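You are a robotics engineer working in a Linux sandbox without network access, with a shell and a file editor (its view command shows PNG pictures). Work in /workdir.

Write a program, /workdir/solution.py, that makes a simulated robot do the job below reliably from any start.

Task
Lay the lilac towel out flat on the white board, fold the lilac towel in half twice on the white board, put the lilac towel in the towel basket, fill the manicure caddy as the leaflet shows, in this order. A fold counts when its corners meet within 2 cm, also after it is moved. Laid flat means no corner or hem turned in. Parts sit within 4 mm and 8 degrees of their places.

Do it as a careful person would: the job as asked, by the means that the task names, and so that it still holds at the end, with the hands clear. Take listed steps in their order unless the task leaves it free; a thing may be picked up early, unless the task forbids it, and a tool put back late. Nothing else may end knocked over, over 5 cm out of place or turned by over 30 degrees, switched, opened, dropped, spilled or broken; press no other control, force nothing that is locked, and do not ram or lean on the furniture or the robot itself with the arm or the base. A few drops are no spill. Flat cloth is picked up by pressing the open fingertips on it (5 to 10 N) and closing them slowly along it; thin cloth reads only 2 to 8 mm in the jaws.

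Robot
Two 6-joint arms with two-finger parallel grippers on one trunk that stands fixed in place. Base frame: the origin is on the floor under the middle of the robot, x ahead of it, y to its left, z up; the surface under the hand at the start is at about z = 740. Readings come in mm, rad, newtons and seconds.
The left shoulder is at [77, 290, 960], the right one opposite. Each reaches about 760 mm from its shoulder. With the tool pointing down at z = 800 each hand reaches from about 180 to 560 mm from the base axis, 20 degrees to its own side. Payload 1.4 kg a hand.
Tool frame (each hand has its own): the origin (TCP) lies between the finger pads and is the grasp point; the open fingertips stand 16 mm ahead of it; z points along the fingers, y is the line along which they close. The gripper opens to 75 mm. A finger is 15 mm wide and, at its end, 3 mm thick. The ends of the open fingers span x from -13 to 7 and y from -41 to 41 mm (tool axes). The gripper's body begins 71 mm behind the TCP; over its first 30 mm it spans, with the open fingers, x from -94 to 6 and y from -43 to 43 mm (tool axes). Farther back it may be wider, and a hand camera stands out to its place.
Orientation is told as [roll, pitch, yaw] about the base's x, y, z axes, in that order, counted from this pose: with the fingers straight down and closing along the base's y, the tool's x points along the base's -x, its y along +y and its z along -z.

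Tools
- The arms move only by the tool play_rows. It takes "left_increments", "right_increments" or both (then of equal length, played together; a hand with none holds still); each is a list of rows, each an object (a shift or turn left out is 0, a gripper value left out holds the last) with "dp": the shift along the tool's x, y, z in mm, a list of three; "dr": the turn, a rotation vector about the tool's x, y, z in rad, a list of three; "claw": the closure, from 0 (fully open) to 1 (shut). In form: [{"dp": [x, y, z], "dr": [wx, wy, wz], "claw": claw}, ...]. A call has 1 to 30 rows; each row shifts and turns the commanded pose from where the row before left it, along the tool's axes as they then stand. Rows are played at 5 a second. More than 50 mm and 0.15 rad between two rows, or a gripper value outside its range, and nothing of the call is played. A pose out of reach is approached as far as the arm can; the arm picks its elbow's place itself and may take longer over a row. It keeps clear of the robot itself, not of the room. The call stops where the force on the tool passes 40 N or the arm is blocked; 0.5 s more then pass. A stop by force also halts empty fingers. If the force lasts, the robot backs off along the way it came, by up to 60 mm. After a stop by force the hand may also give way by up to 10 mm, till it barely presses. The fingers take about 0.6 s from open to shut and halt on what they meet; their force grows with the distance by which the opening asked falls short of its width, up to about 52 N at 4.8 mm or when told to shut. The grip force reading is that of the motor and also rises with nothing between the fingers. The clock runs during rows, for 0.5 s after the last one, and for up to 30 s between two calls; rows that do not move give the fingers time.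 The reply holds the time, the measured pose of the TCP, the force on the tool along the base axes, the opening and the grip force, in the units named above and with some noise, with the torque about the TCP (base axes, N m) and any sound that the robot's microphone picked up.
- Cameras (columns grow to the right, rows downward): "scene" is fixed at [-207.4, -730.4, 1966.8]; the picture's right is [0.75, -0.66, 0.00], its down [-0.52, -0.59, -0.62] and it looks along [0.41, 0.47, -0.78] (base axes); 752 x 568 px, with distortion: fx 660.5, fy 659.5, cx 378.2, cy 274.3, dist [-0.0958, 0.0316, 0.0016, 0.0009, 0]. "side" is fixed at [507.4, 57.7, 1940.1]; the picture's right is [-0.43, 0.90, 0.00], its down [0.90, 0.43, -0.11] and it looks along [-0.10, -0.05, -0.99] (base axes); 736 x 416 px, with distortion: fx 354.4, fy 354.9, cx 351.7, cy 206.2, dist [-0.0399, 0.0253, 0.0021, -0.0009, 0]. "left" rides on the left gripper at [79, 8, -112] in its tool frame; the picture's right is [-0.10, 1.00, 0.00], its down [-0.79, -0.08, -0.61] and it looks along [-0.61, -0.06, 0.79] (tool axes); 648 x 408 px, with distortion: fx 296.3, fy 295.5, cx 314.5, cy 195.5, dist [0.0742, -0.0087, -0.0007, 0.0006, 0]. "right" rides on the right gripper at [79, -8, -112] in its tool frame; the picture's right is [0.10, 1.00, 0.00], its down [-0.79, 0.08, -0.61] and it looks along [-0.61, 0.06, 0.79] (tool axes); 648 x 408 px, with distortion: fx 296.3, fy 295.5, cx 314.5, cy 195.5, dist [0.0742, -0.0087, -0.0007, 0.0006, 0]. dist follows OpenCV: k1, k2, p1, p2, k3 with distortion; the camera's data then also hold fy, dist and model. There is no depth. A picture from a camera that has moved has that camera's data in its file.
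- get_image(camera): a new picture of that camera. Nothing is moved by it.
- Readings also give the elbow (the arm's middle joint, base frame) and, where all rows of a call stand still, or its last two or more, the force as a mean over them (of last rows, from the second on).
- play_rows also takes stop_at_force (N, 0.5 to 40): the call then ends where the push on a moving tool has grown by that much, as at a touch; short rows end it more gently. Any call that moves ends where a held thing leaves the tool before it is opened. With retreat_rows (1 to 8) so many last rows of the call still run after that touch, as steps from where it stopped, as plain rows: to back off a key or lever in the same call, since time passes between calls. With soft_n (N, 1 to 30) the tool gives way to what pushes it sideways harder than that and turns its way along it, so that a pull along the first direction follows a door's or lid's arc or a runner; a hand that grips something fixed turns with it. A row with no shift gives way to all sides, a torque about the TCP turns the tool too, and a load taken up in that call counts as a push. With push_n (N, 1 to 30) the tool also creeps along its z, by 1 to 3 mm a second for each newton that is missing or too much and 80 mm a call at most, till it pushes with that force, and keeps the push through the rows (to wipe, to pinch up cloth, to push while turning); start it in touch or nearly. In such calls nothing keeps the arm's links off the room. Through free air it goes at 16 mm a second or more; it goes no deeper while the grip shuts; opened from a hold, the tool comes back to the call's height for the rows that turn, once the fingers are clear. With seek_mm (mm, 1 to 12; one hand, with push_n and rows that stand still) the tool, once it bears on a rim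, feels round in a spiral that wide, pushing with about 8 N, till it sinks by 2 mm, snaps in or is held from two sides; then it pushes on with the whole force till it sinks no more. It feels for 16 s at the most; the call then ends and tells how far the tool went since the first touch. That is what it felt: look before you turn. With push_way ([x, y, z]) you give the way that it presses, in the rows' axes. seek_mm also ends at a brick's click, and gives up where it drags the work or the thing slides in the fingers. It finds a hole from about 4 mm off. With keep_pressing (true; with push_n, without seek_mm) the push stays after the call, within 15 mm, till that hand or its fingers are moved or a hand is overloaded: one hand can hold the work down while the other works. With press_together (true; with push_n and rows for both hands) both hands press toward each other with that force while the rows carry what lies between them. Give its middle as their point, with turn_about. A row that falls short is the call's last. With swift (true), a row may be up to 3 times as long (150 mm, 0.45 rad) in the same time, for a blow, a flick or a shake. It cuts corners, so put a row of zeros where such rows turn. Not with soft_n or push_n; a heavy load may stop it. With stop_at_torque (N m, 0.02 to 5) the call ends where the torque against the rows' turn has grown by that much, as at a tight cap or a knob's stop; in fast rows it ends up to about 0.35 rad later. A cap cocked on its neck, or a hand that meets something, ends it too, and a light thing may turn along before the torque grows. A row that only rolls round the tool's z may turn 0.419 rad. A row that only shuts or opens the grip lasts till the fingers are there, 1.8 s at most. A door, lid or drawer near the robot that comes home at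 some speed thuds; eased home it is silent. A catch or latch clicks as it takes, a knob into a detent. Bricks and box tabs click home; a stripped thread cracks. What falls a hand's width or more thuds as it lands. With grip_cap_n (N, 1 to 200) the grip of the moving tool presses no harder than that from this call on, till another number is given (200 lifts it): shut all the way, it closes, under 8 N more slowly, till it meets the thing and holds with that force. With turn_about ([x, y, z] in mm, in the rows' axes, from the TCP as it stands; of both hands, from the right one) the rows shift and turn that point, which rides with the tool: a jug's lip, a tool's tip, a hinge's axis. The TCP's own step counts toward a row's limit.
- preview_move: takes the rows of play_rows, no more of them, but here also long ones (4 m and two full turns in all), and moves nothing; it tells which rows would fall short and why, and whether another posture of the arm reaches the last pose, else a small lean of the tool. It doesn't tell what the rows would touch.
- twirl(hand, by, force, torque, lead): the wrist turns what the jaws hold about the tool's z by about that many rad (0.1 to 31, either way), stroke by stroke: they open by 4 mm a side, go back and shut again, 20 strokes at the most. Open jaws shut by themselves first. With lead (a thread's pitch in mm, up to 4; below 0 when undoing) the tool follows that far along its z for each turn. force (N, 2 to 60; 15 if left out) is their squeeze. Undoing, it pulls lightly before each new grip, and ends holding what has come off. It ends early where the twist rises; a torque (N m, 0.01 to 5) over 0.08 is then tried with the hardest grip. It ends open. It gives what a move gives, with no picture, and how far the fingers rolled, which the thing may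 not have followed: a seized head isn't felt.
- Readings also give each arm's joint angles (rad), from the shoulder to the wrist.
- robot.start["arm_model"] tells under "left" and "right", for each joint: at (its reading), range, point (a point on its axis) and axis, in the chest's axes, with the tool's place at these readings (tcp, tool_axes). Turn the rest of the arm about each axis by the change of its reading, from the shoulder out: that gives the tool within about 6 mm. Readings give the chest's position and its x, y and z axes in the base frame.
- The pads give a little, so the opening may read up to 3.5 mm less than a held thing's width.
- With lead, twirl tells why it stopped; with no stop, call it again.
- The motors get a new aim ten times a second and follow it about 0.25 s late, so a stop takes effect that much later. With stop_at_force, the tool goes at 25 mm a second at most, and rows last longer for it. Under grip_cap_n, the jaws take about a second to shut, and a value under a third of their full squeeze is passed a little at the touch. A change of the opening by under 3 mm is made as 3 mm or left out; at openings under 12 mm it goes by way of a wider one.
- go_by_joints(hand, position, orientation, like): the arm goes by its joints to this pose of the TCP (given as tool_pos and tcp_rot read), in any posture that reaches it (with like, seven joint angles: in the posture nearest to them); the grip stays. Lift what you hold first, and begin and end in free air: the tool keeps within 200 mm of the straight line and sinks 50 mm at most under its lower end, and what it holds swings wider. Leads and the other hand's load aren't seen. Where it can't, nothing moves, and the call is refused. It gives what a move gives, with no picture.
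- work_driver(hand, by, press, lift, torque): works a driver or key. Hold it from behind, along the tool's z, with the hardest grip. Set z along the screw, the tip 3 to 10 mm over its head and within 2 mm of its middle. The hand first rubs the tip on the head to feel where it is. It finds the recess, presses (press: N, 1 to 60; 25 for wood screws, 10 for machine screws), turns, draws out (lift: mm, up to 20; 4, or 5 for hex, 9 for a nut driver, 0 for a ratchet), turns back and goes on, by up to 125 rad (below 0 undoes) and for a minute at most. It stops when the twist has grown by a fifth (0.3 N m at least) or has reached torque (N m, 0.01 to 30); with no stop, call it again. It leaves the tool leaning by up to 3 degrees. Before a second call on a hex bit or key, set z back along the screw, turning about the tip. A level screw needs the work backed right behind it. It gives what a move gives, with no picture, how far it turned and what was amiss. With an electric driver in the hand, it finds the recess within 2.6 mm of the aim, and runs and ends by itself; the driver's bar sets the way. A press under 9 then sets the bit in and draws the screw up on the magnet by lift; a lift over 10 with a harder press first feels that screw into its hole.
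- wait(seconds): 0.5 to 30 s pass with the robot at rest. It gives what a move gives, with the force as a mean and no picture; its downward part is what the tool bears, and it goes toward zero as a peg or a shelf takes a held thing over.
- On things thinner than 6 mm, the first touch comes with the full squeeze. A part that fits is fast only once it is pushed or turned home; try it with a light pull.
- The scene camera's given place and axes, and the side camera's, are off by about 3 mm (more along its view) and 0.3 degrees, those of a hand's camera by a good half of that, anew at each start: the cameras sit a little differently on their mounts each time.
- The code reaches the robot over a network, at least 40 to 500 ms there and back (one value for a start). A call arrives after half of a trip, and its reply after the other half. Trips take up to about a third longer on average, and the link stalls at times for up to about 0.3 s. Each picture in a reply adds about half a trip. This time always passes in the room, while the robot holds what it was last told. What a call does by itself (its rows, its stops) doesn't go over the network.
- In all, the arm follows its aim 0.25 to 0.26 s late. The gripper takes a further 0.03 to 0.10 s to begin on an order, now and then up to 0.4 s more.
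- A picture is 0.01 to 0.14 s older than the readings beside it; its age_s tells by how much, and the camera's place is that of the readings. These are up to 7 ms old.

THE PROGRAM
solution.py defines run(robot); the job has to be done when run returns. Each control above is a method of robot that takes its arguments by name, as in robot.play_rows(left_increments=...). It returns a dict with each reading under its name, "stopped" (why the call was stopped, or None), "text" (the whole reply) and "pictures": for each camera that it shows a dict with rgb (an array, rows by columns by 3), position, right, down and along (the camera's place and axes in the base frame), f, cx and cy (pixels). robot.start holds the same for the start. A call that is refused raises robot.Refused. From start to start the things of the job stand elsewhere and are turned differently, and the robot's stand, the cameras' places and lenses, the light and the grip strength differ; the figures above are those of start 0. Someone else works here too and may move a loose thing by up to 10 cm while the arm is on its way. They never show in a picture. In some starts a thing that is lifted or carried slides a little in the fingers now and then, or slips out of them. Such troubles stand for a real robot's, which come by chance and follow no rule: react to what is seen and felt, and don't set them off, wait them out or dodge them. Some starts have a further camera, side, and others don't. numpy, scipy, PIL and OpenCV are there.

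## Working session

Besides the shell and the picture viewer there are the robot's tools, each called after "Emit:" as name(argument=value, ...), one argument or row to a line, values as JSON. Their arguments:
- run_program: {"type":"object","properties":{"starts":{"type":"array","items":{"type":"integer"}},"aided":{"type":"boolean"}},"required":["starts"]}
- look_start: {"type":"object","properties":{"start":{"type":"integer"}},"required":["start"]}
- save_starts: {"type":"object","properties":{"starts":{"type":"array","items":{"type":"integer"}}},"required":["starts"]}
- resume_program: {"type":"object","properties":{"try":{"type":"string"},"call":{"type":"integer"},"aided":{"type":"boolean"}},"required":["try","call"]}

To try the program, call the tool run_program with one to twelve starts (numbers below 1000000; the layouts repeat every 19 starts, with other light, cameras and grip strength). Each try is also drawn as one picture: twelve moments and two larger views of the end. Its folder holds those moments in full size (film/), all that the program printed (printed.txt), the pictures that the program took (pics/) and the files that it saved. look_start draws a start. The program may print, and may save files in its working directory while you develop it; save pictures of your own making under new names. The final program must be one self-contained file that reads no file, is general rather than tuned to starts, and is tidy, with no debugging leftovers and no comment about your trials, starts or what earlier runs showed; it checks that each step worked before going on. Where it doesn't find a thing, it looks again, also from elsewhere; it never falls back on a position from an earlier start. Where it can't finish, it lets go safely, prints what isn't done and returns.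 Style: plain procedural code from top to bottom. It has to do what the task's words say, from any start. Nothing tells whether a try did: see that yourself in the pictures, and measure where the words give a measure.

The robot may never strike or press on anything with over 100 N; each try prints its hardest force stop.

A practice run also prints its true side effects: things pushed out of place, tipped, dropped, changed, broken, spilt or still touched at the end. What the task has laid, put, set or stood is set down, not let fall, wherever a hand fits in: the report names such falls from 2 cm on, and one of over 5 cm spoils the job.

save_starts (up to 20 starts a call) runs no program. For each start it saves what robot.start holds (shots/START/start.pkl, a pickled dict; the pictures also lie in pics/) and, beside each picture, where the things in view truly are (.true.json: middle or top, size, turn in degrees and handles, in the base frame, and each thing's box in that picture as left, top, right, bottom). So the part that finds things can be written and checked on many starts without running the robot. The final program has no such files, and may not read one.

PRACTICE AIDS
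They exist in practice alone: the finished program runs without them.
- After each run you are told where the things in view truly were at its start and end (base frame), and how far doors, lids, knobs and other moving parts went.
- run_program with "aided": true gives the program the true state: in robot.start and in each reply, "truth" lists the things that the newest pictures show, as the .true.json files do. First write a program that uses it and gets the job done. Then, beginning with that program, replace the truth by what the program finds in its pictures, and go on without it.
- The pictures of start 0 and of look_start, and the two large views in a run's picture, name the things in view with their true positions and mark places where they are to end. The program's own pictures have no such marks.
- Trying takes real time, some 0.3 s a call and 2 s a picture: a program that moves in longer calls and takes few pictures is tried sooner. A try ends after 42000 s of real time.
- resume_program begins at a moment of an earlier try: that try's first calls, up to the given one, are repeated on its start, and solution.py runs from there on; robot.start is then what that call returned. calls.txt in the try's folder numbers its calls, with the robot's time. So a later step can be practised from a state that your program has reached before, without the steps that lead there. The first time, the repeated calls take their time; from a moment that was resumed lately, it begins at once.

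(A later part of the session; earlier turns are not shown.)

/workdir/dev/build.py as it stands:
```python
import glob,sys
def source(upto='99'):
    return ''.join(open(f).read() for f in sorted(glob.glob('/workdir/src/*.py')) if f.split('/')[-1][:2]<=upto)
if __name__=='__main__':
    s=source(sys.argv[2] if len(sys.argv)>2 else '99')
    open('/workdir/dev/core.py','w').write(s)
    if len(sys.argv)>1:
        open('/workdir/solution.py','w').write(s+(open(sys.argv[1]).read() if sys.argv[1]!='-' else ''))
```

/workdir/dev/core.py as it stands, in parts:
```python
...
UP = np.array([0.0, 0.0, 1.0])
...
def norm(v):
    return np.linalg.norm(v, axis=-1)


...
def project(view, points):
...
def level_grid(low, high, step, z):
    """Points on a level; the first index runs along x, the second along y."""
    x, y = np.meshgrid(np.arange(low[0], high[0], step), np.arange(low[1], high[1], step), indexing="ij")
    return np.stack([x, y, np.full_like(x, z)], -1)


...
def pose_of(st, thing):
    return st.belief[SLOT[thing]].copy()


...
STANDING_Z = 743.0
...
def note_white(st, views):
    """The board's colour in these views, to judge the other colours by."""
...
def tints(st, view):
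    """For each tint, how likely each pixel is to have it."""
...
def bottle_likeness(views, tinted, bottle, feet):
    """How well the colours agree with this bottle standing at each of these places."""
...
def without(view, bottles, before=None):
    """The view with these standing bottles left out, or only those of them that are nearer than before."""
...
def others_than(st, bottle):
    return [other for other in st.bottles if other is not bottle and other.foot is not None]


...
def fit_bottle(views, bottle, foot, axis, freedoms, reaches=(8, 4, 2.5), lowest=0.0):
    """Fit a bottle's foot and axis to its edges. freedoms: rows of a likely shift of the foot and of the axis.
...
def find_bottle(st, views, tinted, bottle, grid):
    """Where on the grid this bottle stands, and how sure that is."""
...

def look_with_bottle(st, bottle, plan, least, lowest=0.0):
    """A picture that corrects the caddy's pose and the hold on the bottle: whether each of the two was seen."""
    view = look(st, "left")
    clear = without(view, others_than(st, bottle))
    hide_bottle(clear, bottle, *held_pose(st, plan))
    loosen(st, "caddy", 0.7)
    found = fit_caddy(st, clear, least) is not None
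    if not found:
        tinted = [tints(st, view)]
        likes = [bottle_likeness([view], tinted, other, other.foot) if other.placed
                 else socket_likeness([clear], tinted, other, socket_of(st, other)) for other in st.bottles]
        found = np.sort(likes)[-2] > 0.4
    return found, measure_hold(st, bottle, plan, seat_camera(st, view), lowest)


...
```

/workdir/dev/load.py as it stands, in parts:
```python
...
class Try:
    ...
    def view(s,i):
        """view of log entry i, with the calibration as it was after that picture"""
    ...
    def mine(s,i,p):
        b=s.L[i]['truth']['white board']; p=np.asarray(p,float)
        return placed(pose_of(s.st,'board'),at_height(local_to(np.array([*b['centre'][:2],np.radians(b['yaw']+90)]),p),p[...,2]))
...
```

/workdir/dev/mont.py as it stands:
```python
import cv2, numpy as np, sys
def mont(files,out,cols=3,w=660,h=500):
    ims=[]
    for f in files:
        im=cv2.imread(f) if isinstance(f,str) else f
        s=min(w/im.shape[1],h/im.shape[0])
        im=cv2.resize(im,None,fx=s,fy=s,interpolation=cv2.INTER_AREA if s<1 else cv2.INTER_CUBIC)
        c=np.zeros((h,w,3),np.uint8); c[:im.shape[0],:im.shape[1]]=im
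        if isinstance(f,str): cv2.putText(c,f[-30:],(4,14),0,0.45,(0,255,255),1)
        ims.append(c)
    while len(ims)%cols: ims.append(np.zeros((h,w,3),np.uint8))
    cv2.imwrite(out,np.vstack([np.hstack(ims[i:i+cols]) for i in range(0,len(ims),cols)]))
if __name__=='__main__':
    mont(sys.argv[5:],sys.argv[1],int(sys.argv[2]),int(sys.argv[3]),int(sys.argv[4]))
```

```bash
cd /workdir/runs; for k in 19 ; do echo == $k; cat 012_start$k/res.txt | sed 's/look_with_bottle/lwb/' | cut -c1-170 ; done
```

```text
== 19
locate_board #0-0 t=0+0 [3.7, -0.9]
  survey_kit #5-13 t=11+19 ([-1.8, 0.0], [0, 1, 1, 1, 2, 1, 2])
    take_bottle remover #13-21 t=30+16 (True, 'hold', 50, 'lean 0.35 tilt 0.2', 38.1, 28.5)
      lwb remover #22-23 t=49+0 (True, True, 'belief', [-38.1, -7.5, 77.7], 'true', ([-40.8, -6.7, 81.0], 1))
      lwb remover #24-25 t=52+0 (True, True, 'belief', [1.9, -1.5, 3.1], 'true', ([-10.8, -1.7, 6.0], 10))
      lwb remover #28-29 t=60+0 (True, True, 'belief', [-6.4, -1.4, -23.3], 'true', ([1.5, -0.7, -18.0], 0))
    seat_bottle remover #21-31 t=46+19 (True, ([1.5, -0.7, -18.0], 0))
  fill_socket remover #13-31 t=30+35 
    take_bottle cuticle oil #31-37 t=65+12 (True, 'hold', 73, 'lean 0.40 tilt 0.2', 16.6, 30.2)
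      lwb cuticle oil #38-39 t=80+0 (True, True, 'belief', [-59.6, 22.3, 79.4], 'true', ([-57.8, 21.8, 79.0], 1))
      lwb cuticle oil #40-41 t=83+0 (True, True, 'belief', [3.1, -1.2, 4.2], 'true', ([-2.8, 0.8, 3.0], 10))
      lwb cuticle oil #44-45 t=92+0 (True, True, 'belief', [0.2, 0.6, -18.4], 'true', ([0.2, 1.8, -18.0], 1))
    seat_bottle cuticle oil #37-47 t=78+19 (True, ([0.2, 0.8, -18.0], 0))
  fill_socket cuticle oil #31-47 t=65+31 
    take_bottle hand cream #47-54 t=96+14 (True, 'hold', 45, 'lean 0.45 tilt 0.2', 45.1, 30.2)
      lwb hand cream #55-56 t=113+0 (True, True, 'belief', [-30.4, 44.0, 83.8], 'true', ([-30.1, 42.4, 83.0], 1))
      lwb hand cream #57-58 t=116+0 (True, True, 'belief', [0.0, -1.7, 5.8], 'true', ([-2.1, 0.4, 5.0], 11))
      lwb hand cream #61-62 t=124+0 (True, True, 'belief', [2.2, -0.0, -17.7], 'true', ([-0.1, 0.4, -17.0], 2))
    seat_bottle hand cream #54-64 t=110+20 (True, ([0.9, -0.6, -18.0], 0))
  fill_socket hand cream #47-64 t=96+33 
    take_bottle base coat #64-72 t=129+15 (True, 'hold', 62, 'lean 0.20 tilt 0.2', 15.0, 31.1)
      lwb base coat #73-74 t=146+0 (True, True, 'belief', [-23.9, -1.3, 80.9], 'true', ([-22.8, -1.3, 80.0], 0))
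      lwb base coat #75-76 t=149+0 (True, True, 'belief', [3.0, -0.8, 5.8], 'true', ([-2.8, -0.3, 5.0], 10))
      lwb base coat #79-80 t=158+0 (True, True, 'belief', [0.6, 0.2, -17.2], 'true', ([1.2, 0.7, -18.0], 0))
    seat_bottle base coat #72-82 t=144+18 (True, ([1.2, 0.7, -18.0], 0))
  fill_socket base coat #64-82 t=129+33 
    take_bottle red lacquer #82-89 t=162+14 (True, 'hold', 62, 'lean 0.20 tilt 0.2', 15.0, 30.6)
      lwb red lacquer #90-91 t=178+0 (True, True, 'belief', [-20.4, 9.0, 83.5], 'true', ([-19.4, 9.3, 84.0], 0))
      lwb red lacquer #92-93 t=181+0 (True, True, 'belief', [3.2, -4.7, 5.5], 'true', ([-2.4, -1.7, 5.0], 11))
      lwb red lacquer #96-97 t=190+0 (True, True, 'belief', [0.0, -0.2, -18.3], 'true', ([-0.4, 0.3, -18.0], 1))
    seat_bottle red lacquer #89-99 t=176+18 (True, ([-0.4, 0.3, -18.0], 0))
  fill_socket red lacquer #82-99 t=162+31 
    take_bottle plum lacquer #99-107 t=194+15 (True, 'hold', 62, 'lean 0.20 tilt 0.2', 15.0, 25.7)
      lwb plum lacquer #108-109 t=211+0 (True, True, 'belief', [-24.9, 4.9, 80.8], 'true', ([-23.0, 4.0, 81.0], 0))
      lwb plum lacquer #110-111 t=214+0 (True, True, 'belief', [3.2, -1.8, 4.4], 'true', ([-4.0, 1.0, 4.0], 11))
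      lwb plum lacquer #114-115 t=223+0 (True, True, 'belief', [0.1, 0.3, -19.2], 'true', ([-1.0, 1.0, -18.0], 1))
    seat_bottle plum lacquer #107-117 t=209+18 (True, ([-1.0, 1.0, -18.0], 0))
  fill_socket plum lacquer #99-117 t=194+33 
    take_bottle top coat #117-124 t=227+14 (True, 'hold', 62, 'lean 0.20 tilt 0.2', 15.0, 30.6)
      lwb top coat #125-126 t=244+0 (True, True, 'belief', [-24.5, 5.0, 83.0], 'true', ([-24.6, 5.7, 83.0], 1))
      lwb top coat #127-128 t=246+0 (True, True, 'belief', [1.9, -0.1, 5.3], 'true', ([-4.6, 1.7, 5.0], 10))
      lwb top coat #131-132 t=255+0 (True, True, 'belief', [-0.1, 0.7, -17.8], 'true', ([0.6, 0.3, -18.0], 0))
    seat_bottle top coat #124-134 t=241+19 (True, ([0.6, 0.3, -18.0], 0))
  fill_socket top coat #117-134 t=227+32 
  in_socket base coat #136-136 t=263+0 (1, ([0.1, 0.1, -18.0], 0))
  in_socket top coat #138-138 t=267+0 (2, ([0.6, 0.3, -18.0], 0))
fill_caddy #5-140 t=11+261 [([1.4, -1.4, -18.0], 0), ([0.1, 0.3, -18.0], 0), ([1.9, -0.0, -18.0], 0), ([0.1, 0.1, -18.0], 0), ([0.3, -0.2, -18.0], 0), ([0.5, 0.6, -18.0],
```

```bash
cd /workdir/runs; grep -h survey_kit 012_start{24,29,34,26,32,27}/res.txt | grep '#' | cut -c1-100; for k in 34 26; do echo == $k; cat 012_start$k/res.txt | sed 's/look_with_bottle/lwb/;s/belief/b/' | tr -d "',()" | cut -c1-130 | sed -n 3,24p; done
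```

```text
  survey_kit #5-13 t=10+20 ([-1.8, 0.7], [1, 1, 2, 413, 1, 0, 1])
  survey_kit #5-13 t=11+17 ([2.3, 0.5], [3, 4, 3, 510, 3, 3, 3])
  survey_kit #5-13 t=11+18 ([-2.2, 5.0], [2, 2, 1, 2, 1, 2, 1])
    survey_kit #65-73 t=139+18 ([-0.8, 2.0], [2, 0, 0, 430, 1, 0, 0])
    survey_kit #125-133 t=260+18 ([-1.0, 1.0], [1, 1, 0, 407, 1, 1, 1])
  survey_kit #5-13 t=11+19 ([2.2, 2.8], [3, 3, 2, 3, 3, 3, 3])
    survey_kit #65-73 t=145+21 ([3.6, -0.3], [4, 6, 5, 3, 6, 4, 5])
    survey_kit #125-133 t=279+20 ([4.6, -0.6], [3, 4, 3, 3, 5, 3, 5])
    survey_kit #143-152 t=322+23 ([4.6, 0.3], [2, 3, 2, 3, 4, 2, 3])
    survey_kit #252-260 t=554+20 ([2.4, 1.5], [2, 2, 2, 400, 3, 3, 3])
  survey_kit #5-13 t=11+20 ([-1.1, 3.5], [1, 1, 1, 0, 1, 1, 1])
  survey_kit #147-155 t=302+19 ([-2.9, 4.3], [6, 6, 6, 220, 5, 5, 6])
  survey_kit #5-13 t=10+20 ([0.5, 1.7], [2, 2, 2, 1, 3, 1, 2])
    survey_kit #56-65 t=124+20 ([-1.2, 3.1], [3, 3, 2, 1, 1, 1, 1])
== 34
    take_bottle remover #13-20 t=29+15 True hold 50 lean 0.60 tilt 0.2 37.9 26.5
      lwb remover #21-22 t=47+0 True True b [-83.1 -31.3 77.4] true [-87.2 -29.6 80.0] 0
      lwb remover #23-24 t=51+0 True True b [-2.0 3.0 1.1] true [-14.2 -1.6 3.0] 11
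      lwb remover #27-28 t=61+0 False True b [9.7 5.6 -19.6] true [1.2 -1.3 -18.0] 1
      lwb remover #29-30 t=66+0 False True b [-16.8 -6.5 0.8] true [4.5 -1.8 6.0] 0
      lwb remover #33-34 t=75+0 False True b [7.7 1.8 -6.7] true [26.5 2.2 1.0] 5
      lwb remover #35-36 t=78+0 False True b [-4.6 -2.5 2.4] true [7.5 -1.8 4.0] 11
      lwb remover #39-40 t=88+0 False True b [8.1 1.6 -6.8] true [26.5 2.2 1.0] 5
      lwb remover #41-42 t=90+0 False True b [-3.1 -3.7 0.8] true [9.5 -2.8 3.0] 11
      lwb remover #45-46 t=100+0 False True b [8.4 1.7 -7.2] true [26.5 3.2 1.0] 5
      lwb remover #47-48 t=102+0 False True b [-1.9 -3.0 1.7] true [9.5 -0.8 4.0] 11
      lwb remover #51-52 t=112+0 False True b [8.9 1.0 -6.9] true [27.5 3.2 1.0] 5
      lwb remover #53-54 t=114+0 False True b [-2.7 -3.6 -0.1] true [9.5 -1.8 2.0] 11
      lwb remover #57-58 t=124+0 False True b [9.4 1.8 -6.6] true [27.5 3.2 1.0] 5
    seat_bottle remover #20-59 t=44+83 False [20.5 2.2 72.0] 5
    stand_bottle remover #59-65 t=127+12 [-174.5 -275.8 -21.0] 0
    survey_kit #65-73 t=139+18 [-0.8 2.0] [2 0 0 430 1 0 0]
    take_bottle remover #73-80 t=157+15 True hold 50 lean 0.50 tilt 0.2 37.9 27.0
      lwb remover #81-82 t=175+0 True True b [-65.9 -19.3 77.8] true [-67.5 -17.8 80.0] 1
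      lwb remover #83-84 t=179+0 True True b [1.0 -1.5 0.2] true [-9.5 -3.8 -1.0] 13
      lwb remover #87-88 t=188+0 False True b [-8.1 -2.7 -23.7] true [-0.0 -1.2 -17.0] 2
      lwb remover #89-90 t=190+0 True True b [1.2 -1.4 2.4] true [-3.0 -2.2 4.0] 13
== 26
    take_bottle remover #13-20 t=30+16 True hold 50 lean 0.45 tilt 0.2 37.6 30.0
      lwb remover #21-22 t=49+0 True True b [-46.7 -38.3 76.5] true [-48.2 -38.4 79.0] 1
      lwb remover #23-24 t=53+0 True True b [-3.1 2.1 0.9] true [-13.2 -6.4 3.0] 11
      lwb remover #27-28 t=63+0 False True b [-8.6 -2.0 -22.8] true [2.3 -1.1 -18.0] 1
      lwb remover #29-30 t=66+0 False True b [-1.4 -2.4 3.0] true [1.3 -5.1 5.0] 12
      lwb remover #33-34 t=76+0 False True b [-10.6 -3.8 -22.9] true [1.3 -2.1 -18.0] 1
      lwb remover #35-36 t=79+0 False True b [-0.7 -3.4 2.6] true [2.5 -4.0 5.0] 13
      lwb remover #39-40 t=89+0 False True b [4.9 2.8 -7.0] true [14.3 4.9 0.0] 5
      lwb remover #41-42 t=92+0 False True b [-1.0 -4.3 3.0] true [1.3 -4.1 5.0] 13
      lwb remover #45-46 t=102+0 False True b [-11.2 -5.7 -23.1] true [0.3 -1.1 -18.0] 1
      lwb remover #47-48 t=105+0 False True b [0.5 -3.7 3.6] true [5.5 -3.0 6.0] 13
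      lwb remover #51-52 t=115+0 False True b [7.0 2.7 -6.3] true [17.5 6.0 0.0] 5
      lwb remover #53-54 t=118+0 False True b [0.0 -3.8 3.8] true [3.5 -3.0 6.0] 13
      lwb remover #57-58 t=128+0 False True b [5.3 1.5 -6.8] true [15.5 6.0 0.0] 5
    seat_bottle remover #20-59 t=46+86 False [13.5 5.0 76.0] 2
    stand_bottle remover #59-65 t=132+13 [-101.5 -341.0 -21.0] 0
    survey_kit #65-73 t=145+21 [3.6 -0.3] [4 6 5 3 6 4 5]
    take_bottle remover #73-80 t=166+16 True hold 50 lean 0.35 tilt 0.2 37.6 28.7
      lwb remover #81-82 t=186+0 True True b [-35.9 -24.4 79.1] true [-36.5 -24.0 83.0] 1
      lwb remover #83-84 t=189+0 True True b [-0.7 -4.0 2.8] true [-11.5 -9.0 5.0] 11
      lwb remover #87-88 t=199+0 False True b [-6.6 -2.9 -22.5] true [2.9 -1.5 -18.0] 0
      lwb remover #89-90 t=202+0 True True b [-2.6 -1.6 3.5] true [-2.1 -3.5 5.0] 11
```

```bash
cd /workdir/runs; for k in 26 32 27; do echo == $k; cat 012_start$k/res.txt | grep -A1 "base coat" | sed 's/look_with_bottle/lwb/;s/belief/b/' | tr -d "',()" | cut -c1-130 | head -16; done; cat ../dev/t23.py
```

```text
== 26
    take_bottle base coat #203-211 t=453+17 True hold 62 lean 0.20 tilt 0.2 15.0 25.7
      lwb base coat #212-213 t=473+0 True True b [-23.4 -15.0 81.9] true [-22.6 -13.7 80.0] 1
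      lwb base coat #214-215 t=476+0 True True b [-0.8 0.4 7.7] true [-5.6 -1.7 5.0] 10
      lwb base coat #218-219 t=485+0 True True b [-9.7 -3.3 -13.4] true [-0.6 1.3 -18.0] 1
      lwb base coat #220-221 t=488+0 True True b [6.5 4.5 7.8] true [0.4 1.3 4.0] 14
      lwb base coat #224-225 t=496+0 True True b [-9.4 -4.6 -12.6] true [-0.6 0.3 -18.0] 1
      lwb base coat #226-227 t=499+0 True True b [6.7 3.9 4.7] true [1.4 1.3 4.0] 15
      lwb base coat #230-231 t=507+0 True True b [-8.9 -5.6 -13.6] true [0.4 -0.7 -18.0] 0
      lwb base coat #232-233 t=510+0 True True b [8.0 2.4 7.3] true [1.4 -0.7 4.0] 15
      lwb base coat #236-237 t=519+0 True True b [-12.7 -7.5 -12.8] true [0.4 -0.7 -18.0] 1
      lwb base coat #238-239 t=522+0 True True b [0.9 0.4 7.6] true [2.4 1.3 6.0] 20
      lwb base coat #242-243 t=531+0 True True b [0.5 0.0 8.7] true [1.4 0.3 7.0] 20
    seat_bottle base coat #211-246 t=469+71 False [-3.6 -2.7 79.0] 8
    stand_bottle base coat #246-252 t=540+13 [-32.6 -317.7 -21.0] 0
    survey_kit #252-260 t=554+20 [2.4 1.5] [2 2 2 400 3 3 3]
--
== 32
    take_bottle base coat #63-70 t=127+15 True hold 62 lean 0.10 tilt 0.2 15.0 27.7
      lwb base coat #71-72 t=146+0 True True b [-7.7 39.2 83.3] true [-6.1 38.9 82.0] 0
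      lwb base coat #73-74 t=150+0 True True b [-0.8 -3.4 4.4] true [-1.1 2.9 4.0] 11
      lwb base coat #77-78 t=158+0 True True b [-0.8 16.2 -32.5] true [0.9 0.9 -18.0] 1
      lwb base coat #79-80 t=160+0 True True b [3.2 -23.6 11.9] true [0.9 -1.1 23.0] 21
      lwb base coat #83-84 t=170+0 True True b [2.2 5.0 -17.7] true [2.9 2.9 -1.0] 8
    seat_bottle base coat #70-86 t=142+32 True [-1.1 -19.1 -21.0] 76
  fill_socket base coat #63-86 t=127+47 
    take_bottle red lacquer #86-93 t=174+16 True hold 62 lean 0.15 tilt 0.2 15.0 29.3
--
  in_socket base coat #141-141 t=285+0 1 [-0.1 -19.1 -21.0] 76
  in_socket base coat #143-143 t=289+0 2 [-0.1 -19.1 -21.0] 76
  in_socket base coat #145-145 t=296+0 3 [-0.1 -19.1 -21.0] 76
  in_socket base coat #147-147 t=302+0 4 [-0.1 -19.1 -21.0] 76
  survey_kit #147-155 t=302+19 [-2.9 4.3] [6 6 6 220 5 5 6]
--
== 27
    take_bottle base coat #81-87 t=178+13 True hold 62 lean 0.65 tilt 0.2 15.0 30.1
      lwb base coat #88-89 t=195+0 True True b [-111.2 23.5 83.3] true [-113.3 25.4 84.0] 1
      lwb base coat #90-91 t=200+0 True True b [4.3 -2.7 4.4] true [-4.3 -0.6 5.0] 7
      lwb base coat #94-95 t=208+0 True True b [1.5 0.6 -17.9] true [2.3 0.6 -17.0] 5
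    seat_bottle base coat #87-97 t=191+21 True [-0.7 0.6 -18.0] 0
  fill_socket base coat #81-97 t=178+34 
    take_bottle red lacquer #97-103 t=212+13 True hold 62 lean 0.40 tilt 0.2 15.2 26.6
from load import *
from t21 import *
import time
for d in sorted(glob.glob('/workdir/runs/011_start*')):
    T=Try(d); st=T.st; I=[i for i in T.shots if T.L[i]['kw']['camera']=='left' and T.L[i]['tag']=='overview']
    V=[T.view(i) for i in I]; t0=time.time(); st.white=np.array([220,205,185.]); note_white(st,V); st.bottles=leaflet_order(); B=pose_of(st,'board')
    tinted=[tints(st,v) for v in V]; grid=level_grid((150,B[1]+130),(780,B[1]+700),4.0,STANDING_Z); s='%2d'%T.k
    for b in sorted(st.bottles,key=lambda b:b.tint=='white'):
        sure,b.foot=find_bottle(st,V,tinted,b,grid); s+=' | %.2f %s'%(sure,(b.foot-foot_of(T,I[-1],b)).round().astype(int).tolist() if b.foot is not None else None)
    sure,C=find_caddy(st,[without(v,st.bottles) for v in V],tinted,grid,np.radians(np.arange(0,360,3))); c=T.L[I[-1]]['truth']['manicure caddy']
    print(s.replace(', ',','),'| caddy %.2f'%sure,(C[:2]-T.mine(I[-1],c['centre'])[:2]).round(),round(np.degrees(wrap(C[2]-np.radians(c['yaw'])))),'%.1fs'%(time.time()-t0))
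```

```bash
cd /workdir; python3 dev/build.py; cat dev/t21.py | head -12; cat > dev/t27.py <<'EOF'
from load import *
import time
NAMES={'remover':'remover bottle','cuticle oil':'cuticle oil bottle','hand cream':'hand cream pot','base coat':'base coat bottle','red lacquer':'red lacquer bottle','plum lacquer':'plum lacquer bottle','top coat':'top coat bottle'}
def foot_of(T,i,b):
    t=T.L[i]['truth'][NAMES[b.name]]; return T.mine(i,[*t['centre'][:2],t['centre'][2]-b.height/2])
def surveys(T):
    out=[];cur=[]
    for i in T.shots:
        if T.L[i]['tag'] in('survey_kit','overview') and T.L[i]['kw']['camera']=='left':
            if cur and i-cur[-1]>4: out.append(cur); cur=[]
            cur.append(i)
    return out+[cur]
if __name__=='__main__':
  ims=[]
  for k,n in ((24,0),(29,0),(34,1),(26,4)):
    T=Try('/workdir/runs/012_start%d'%k); st=T.st; I=surveys(T)[n][:3]
    V=[T.view(i) for i in I]; note_white(st,V); B=pose_of(st,'board'); tinted=[tints(st,v) for v in V]; grid=level_grid((150,B[1]+90),(B[0]+300,B[1]+760),4.0,STANDING_Z)
    for b in st.bottles: b.foot=None if b.tint=='white' else foot_of(T,I[-1],b)
    b=st.bottles[3]; sure,foot=find_bottle(st,V,tinted,b,grid); f=foot_of(T,I[-1],b)
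    print(k,B,sure,foot,f,bottle_likeness(V,tinted,b,np.array([foot,f])).round(2).tolist(),[fit_bottle([without(v,others_than(st,b),x) for v in V],b,x,UP,np.diag([6.0,6,2,0,0,0])[:3],(5,3,2.5))[2] for x in (foot,f)])
    for v in V:
        im=v.rgb[...,::-1].copy()
        for x,c in ((foot,(0,0,255)),(f,(0,255,0))): cv2.circle(im,tuple(np.int32(project(v,x+36*UP))),36,c,1)
        ims.append(im)
  cv2.imwrite('/tmp/m.png',cv2.resize(np.vstack([np.hstack(ims[i:i+3]) for i in range(0,12,3)]),None,fx=0.75,fy=0.75,interpolation=cv2.INTER_AREA))
EOF
python3 dev/t27.py
```

```text
from load import *
NAMES={'remover':'remover bottle','cuticle oil':'cuticle oil bottle','hand cream':'hand cream pot','base coat':'base coat bottle','red lacquer':'red lacquer bottle','plum lacquer':'plum lacquer bottle','top coat':'top coat bottle'}
def foot_of(T,i,b):
    t=T.L[i]['truth'][NAMES[b.name]]; return T.mine(i,[*t['centre'][:2],t['centre'][2]-b.height/2])
if __name__=='__main__':
    best={}
    for k in (3,8,16,2,12,14):
        T=Try('/workdir/runs/011_start%d'%k)
        for i in T.shots:
            if not T.L[i]['tag'].startswith(('around','hover','seated','near')): continue
            v=T.view(i)
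            for b in leaflet_order():
24 [494.5 -11.5   0. ] 0.2010213411771334 [746.9 286.2 743.3] [343.7 375.9 744. ] [0.6000000238418579, 0.41999998688697815] [np.float64(0.32867132867132864), np.float64(0.8659217877094972)]
29 [375.2 -61.   -0.1] 0.18512027727738592 [659.  165.1 743.2] [194.4 376.7 740. ] [0.5799999833106995, 0.44999998807907104] [np.float64(0.29770992366412213), np.float64(0.7)]
34 [525.3   8.9   0. ] 0.22968120525961053 [780.  509.9 745. ] [390.  332.4 744. ] [0.6600000262260437, 0.6200000047683716] [np.float64(0.35172413793103446), np.float64(0.7619047619047619)]
26 [456.3  30.2   0. ] 0.2068910860433811 [682.2 506.1 743.6] [447.9 182.2 745. ] [0.6499999761581421, 0.07999999821186066] [np.float64(0.31097560975609756), np.float64(0.7692307692307693)]
```

View /tmp/m.png

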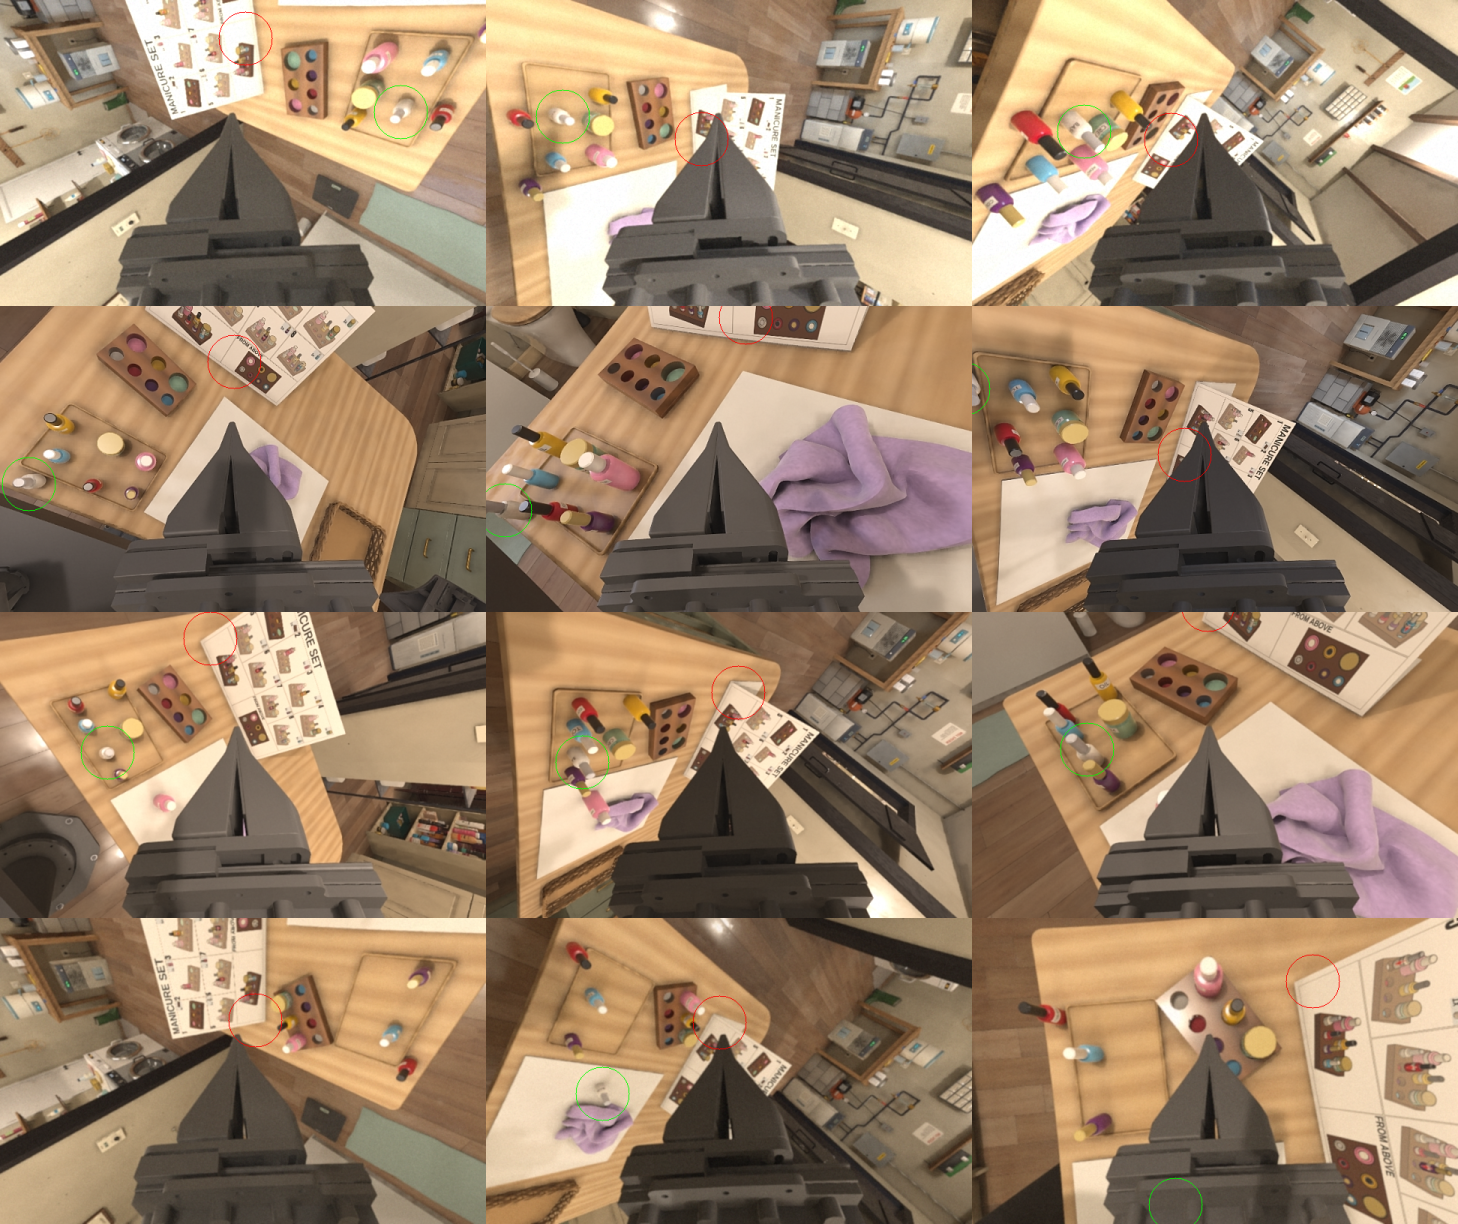

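```bash
cd /workdir; cat > dev/t28.py <<'EOF'
from load import *
ims=[]
for d in sorted(glob.glob('/workdir/runs/011_start*')):
    T=Try(d); i=[i for i in T.shots if T.L[i]['tag']=='leaflet'][0]; v=T.view(i)
    t=[l['truth'].get('manicure leaflet') for l in T.L][-1]
    if t is None: continue
    c=T.mine(i,t['centre']); px=project(v,c); print(T.k,t,norm(c-v.place).round(),px)
    ims.append((norm(c-v.place),v.rgb[...,::-1],px))
ims.sort(key=lambda x:x[0])
cv2.imwrite('/tmp/m.png',cv2.resize(ims[0][1][:330,100:560],None,fx=3,fy=3,interpolation=cv2.INTER_CUBIC))
EOF
python3 dev/t28.py | cut -c1-230 | head -4
```

```text
0 {'name': 'manicure leaflet', 'centre': [797.0, 286.0, 873.0], 'size': [420.0, 193.0, 265.0], 'yaw': -85.0, 'tilt': 0, 'foot_top_z': [740.0, 1005.0]} 406.0 [309.2 128. ]
1 {'name': 'manicure leaflet', 'centre': [793.0, 224.0, 873.0], 'size': [420.0, 193.0, 265.0], 'yaw': -86.0, 'tilt': 0, 'foot_top_z': [740.0, 1005.0]} 477.0 [277.5 147.2]
10 {'name': 'manicure leaflet', 'centre': [738.0, 205.0, 873.0], 'size': [420.0, 193.0, 265.0], 'yaw': -88.0, 'tilt': 0, 'foot_top_z': [740.0, 1005.0]} 457.0 [259.  142.6]
12 {'name': 'manicure leaflet', 'centre': [839.0, 192.0, 873.0], 'size': [420.0, 193.0, 265.0], 'yaw': -99.0, 'tilt': 0, 'foot_top_z': [740.0, 1005.0]} 470.0 [250.5 149.8]
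```

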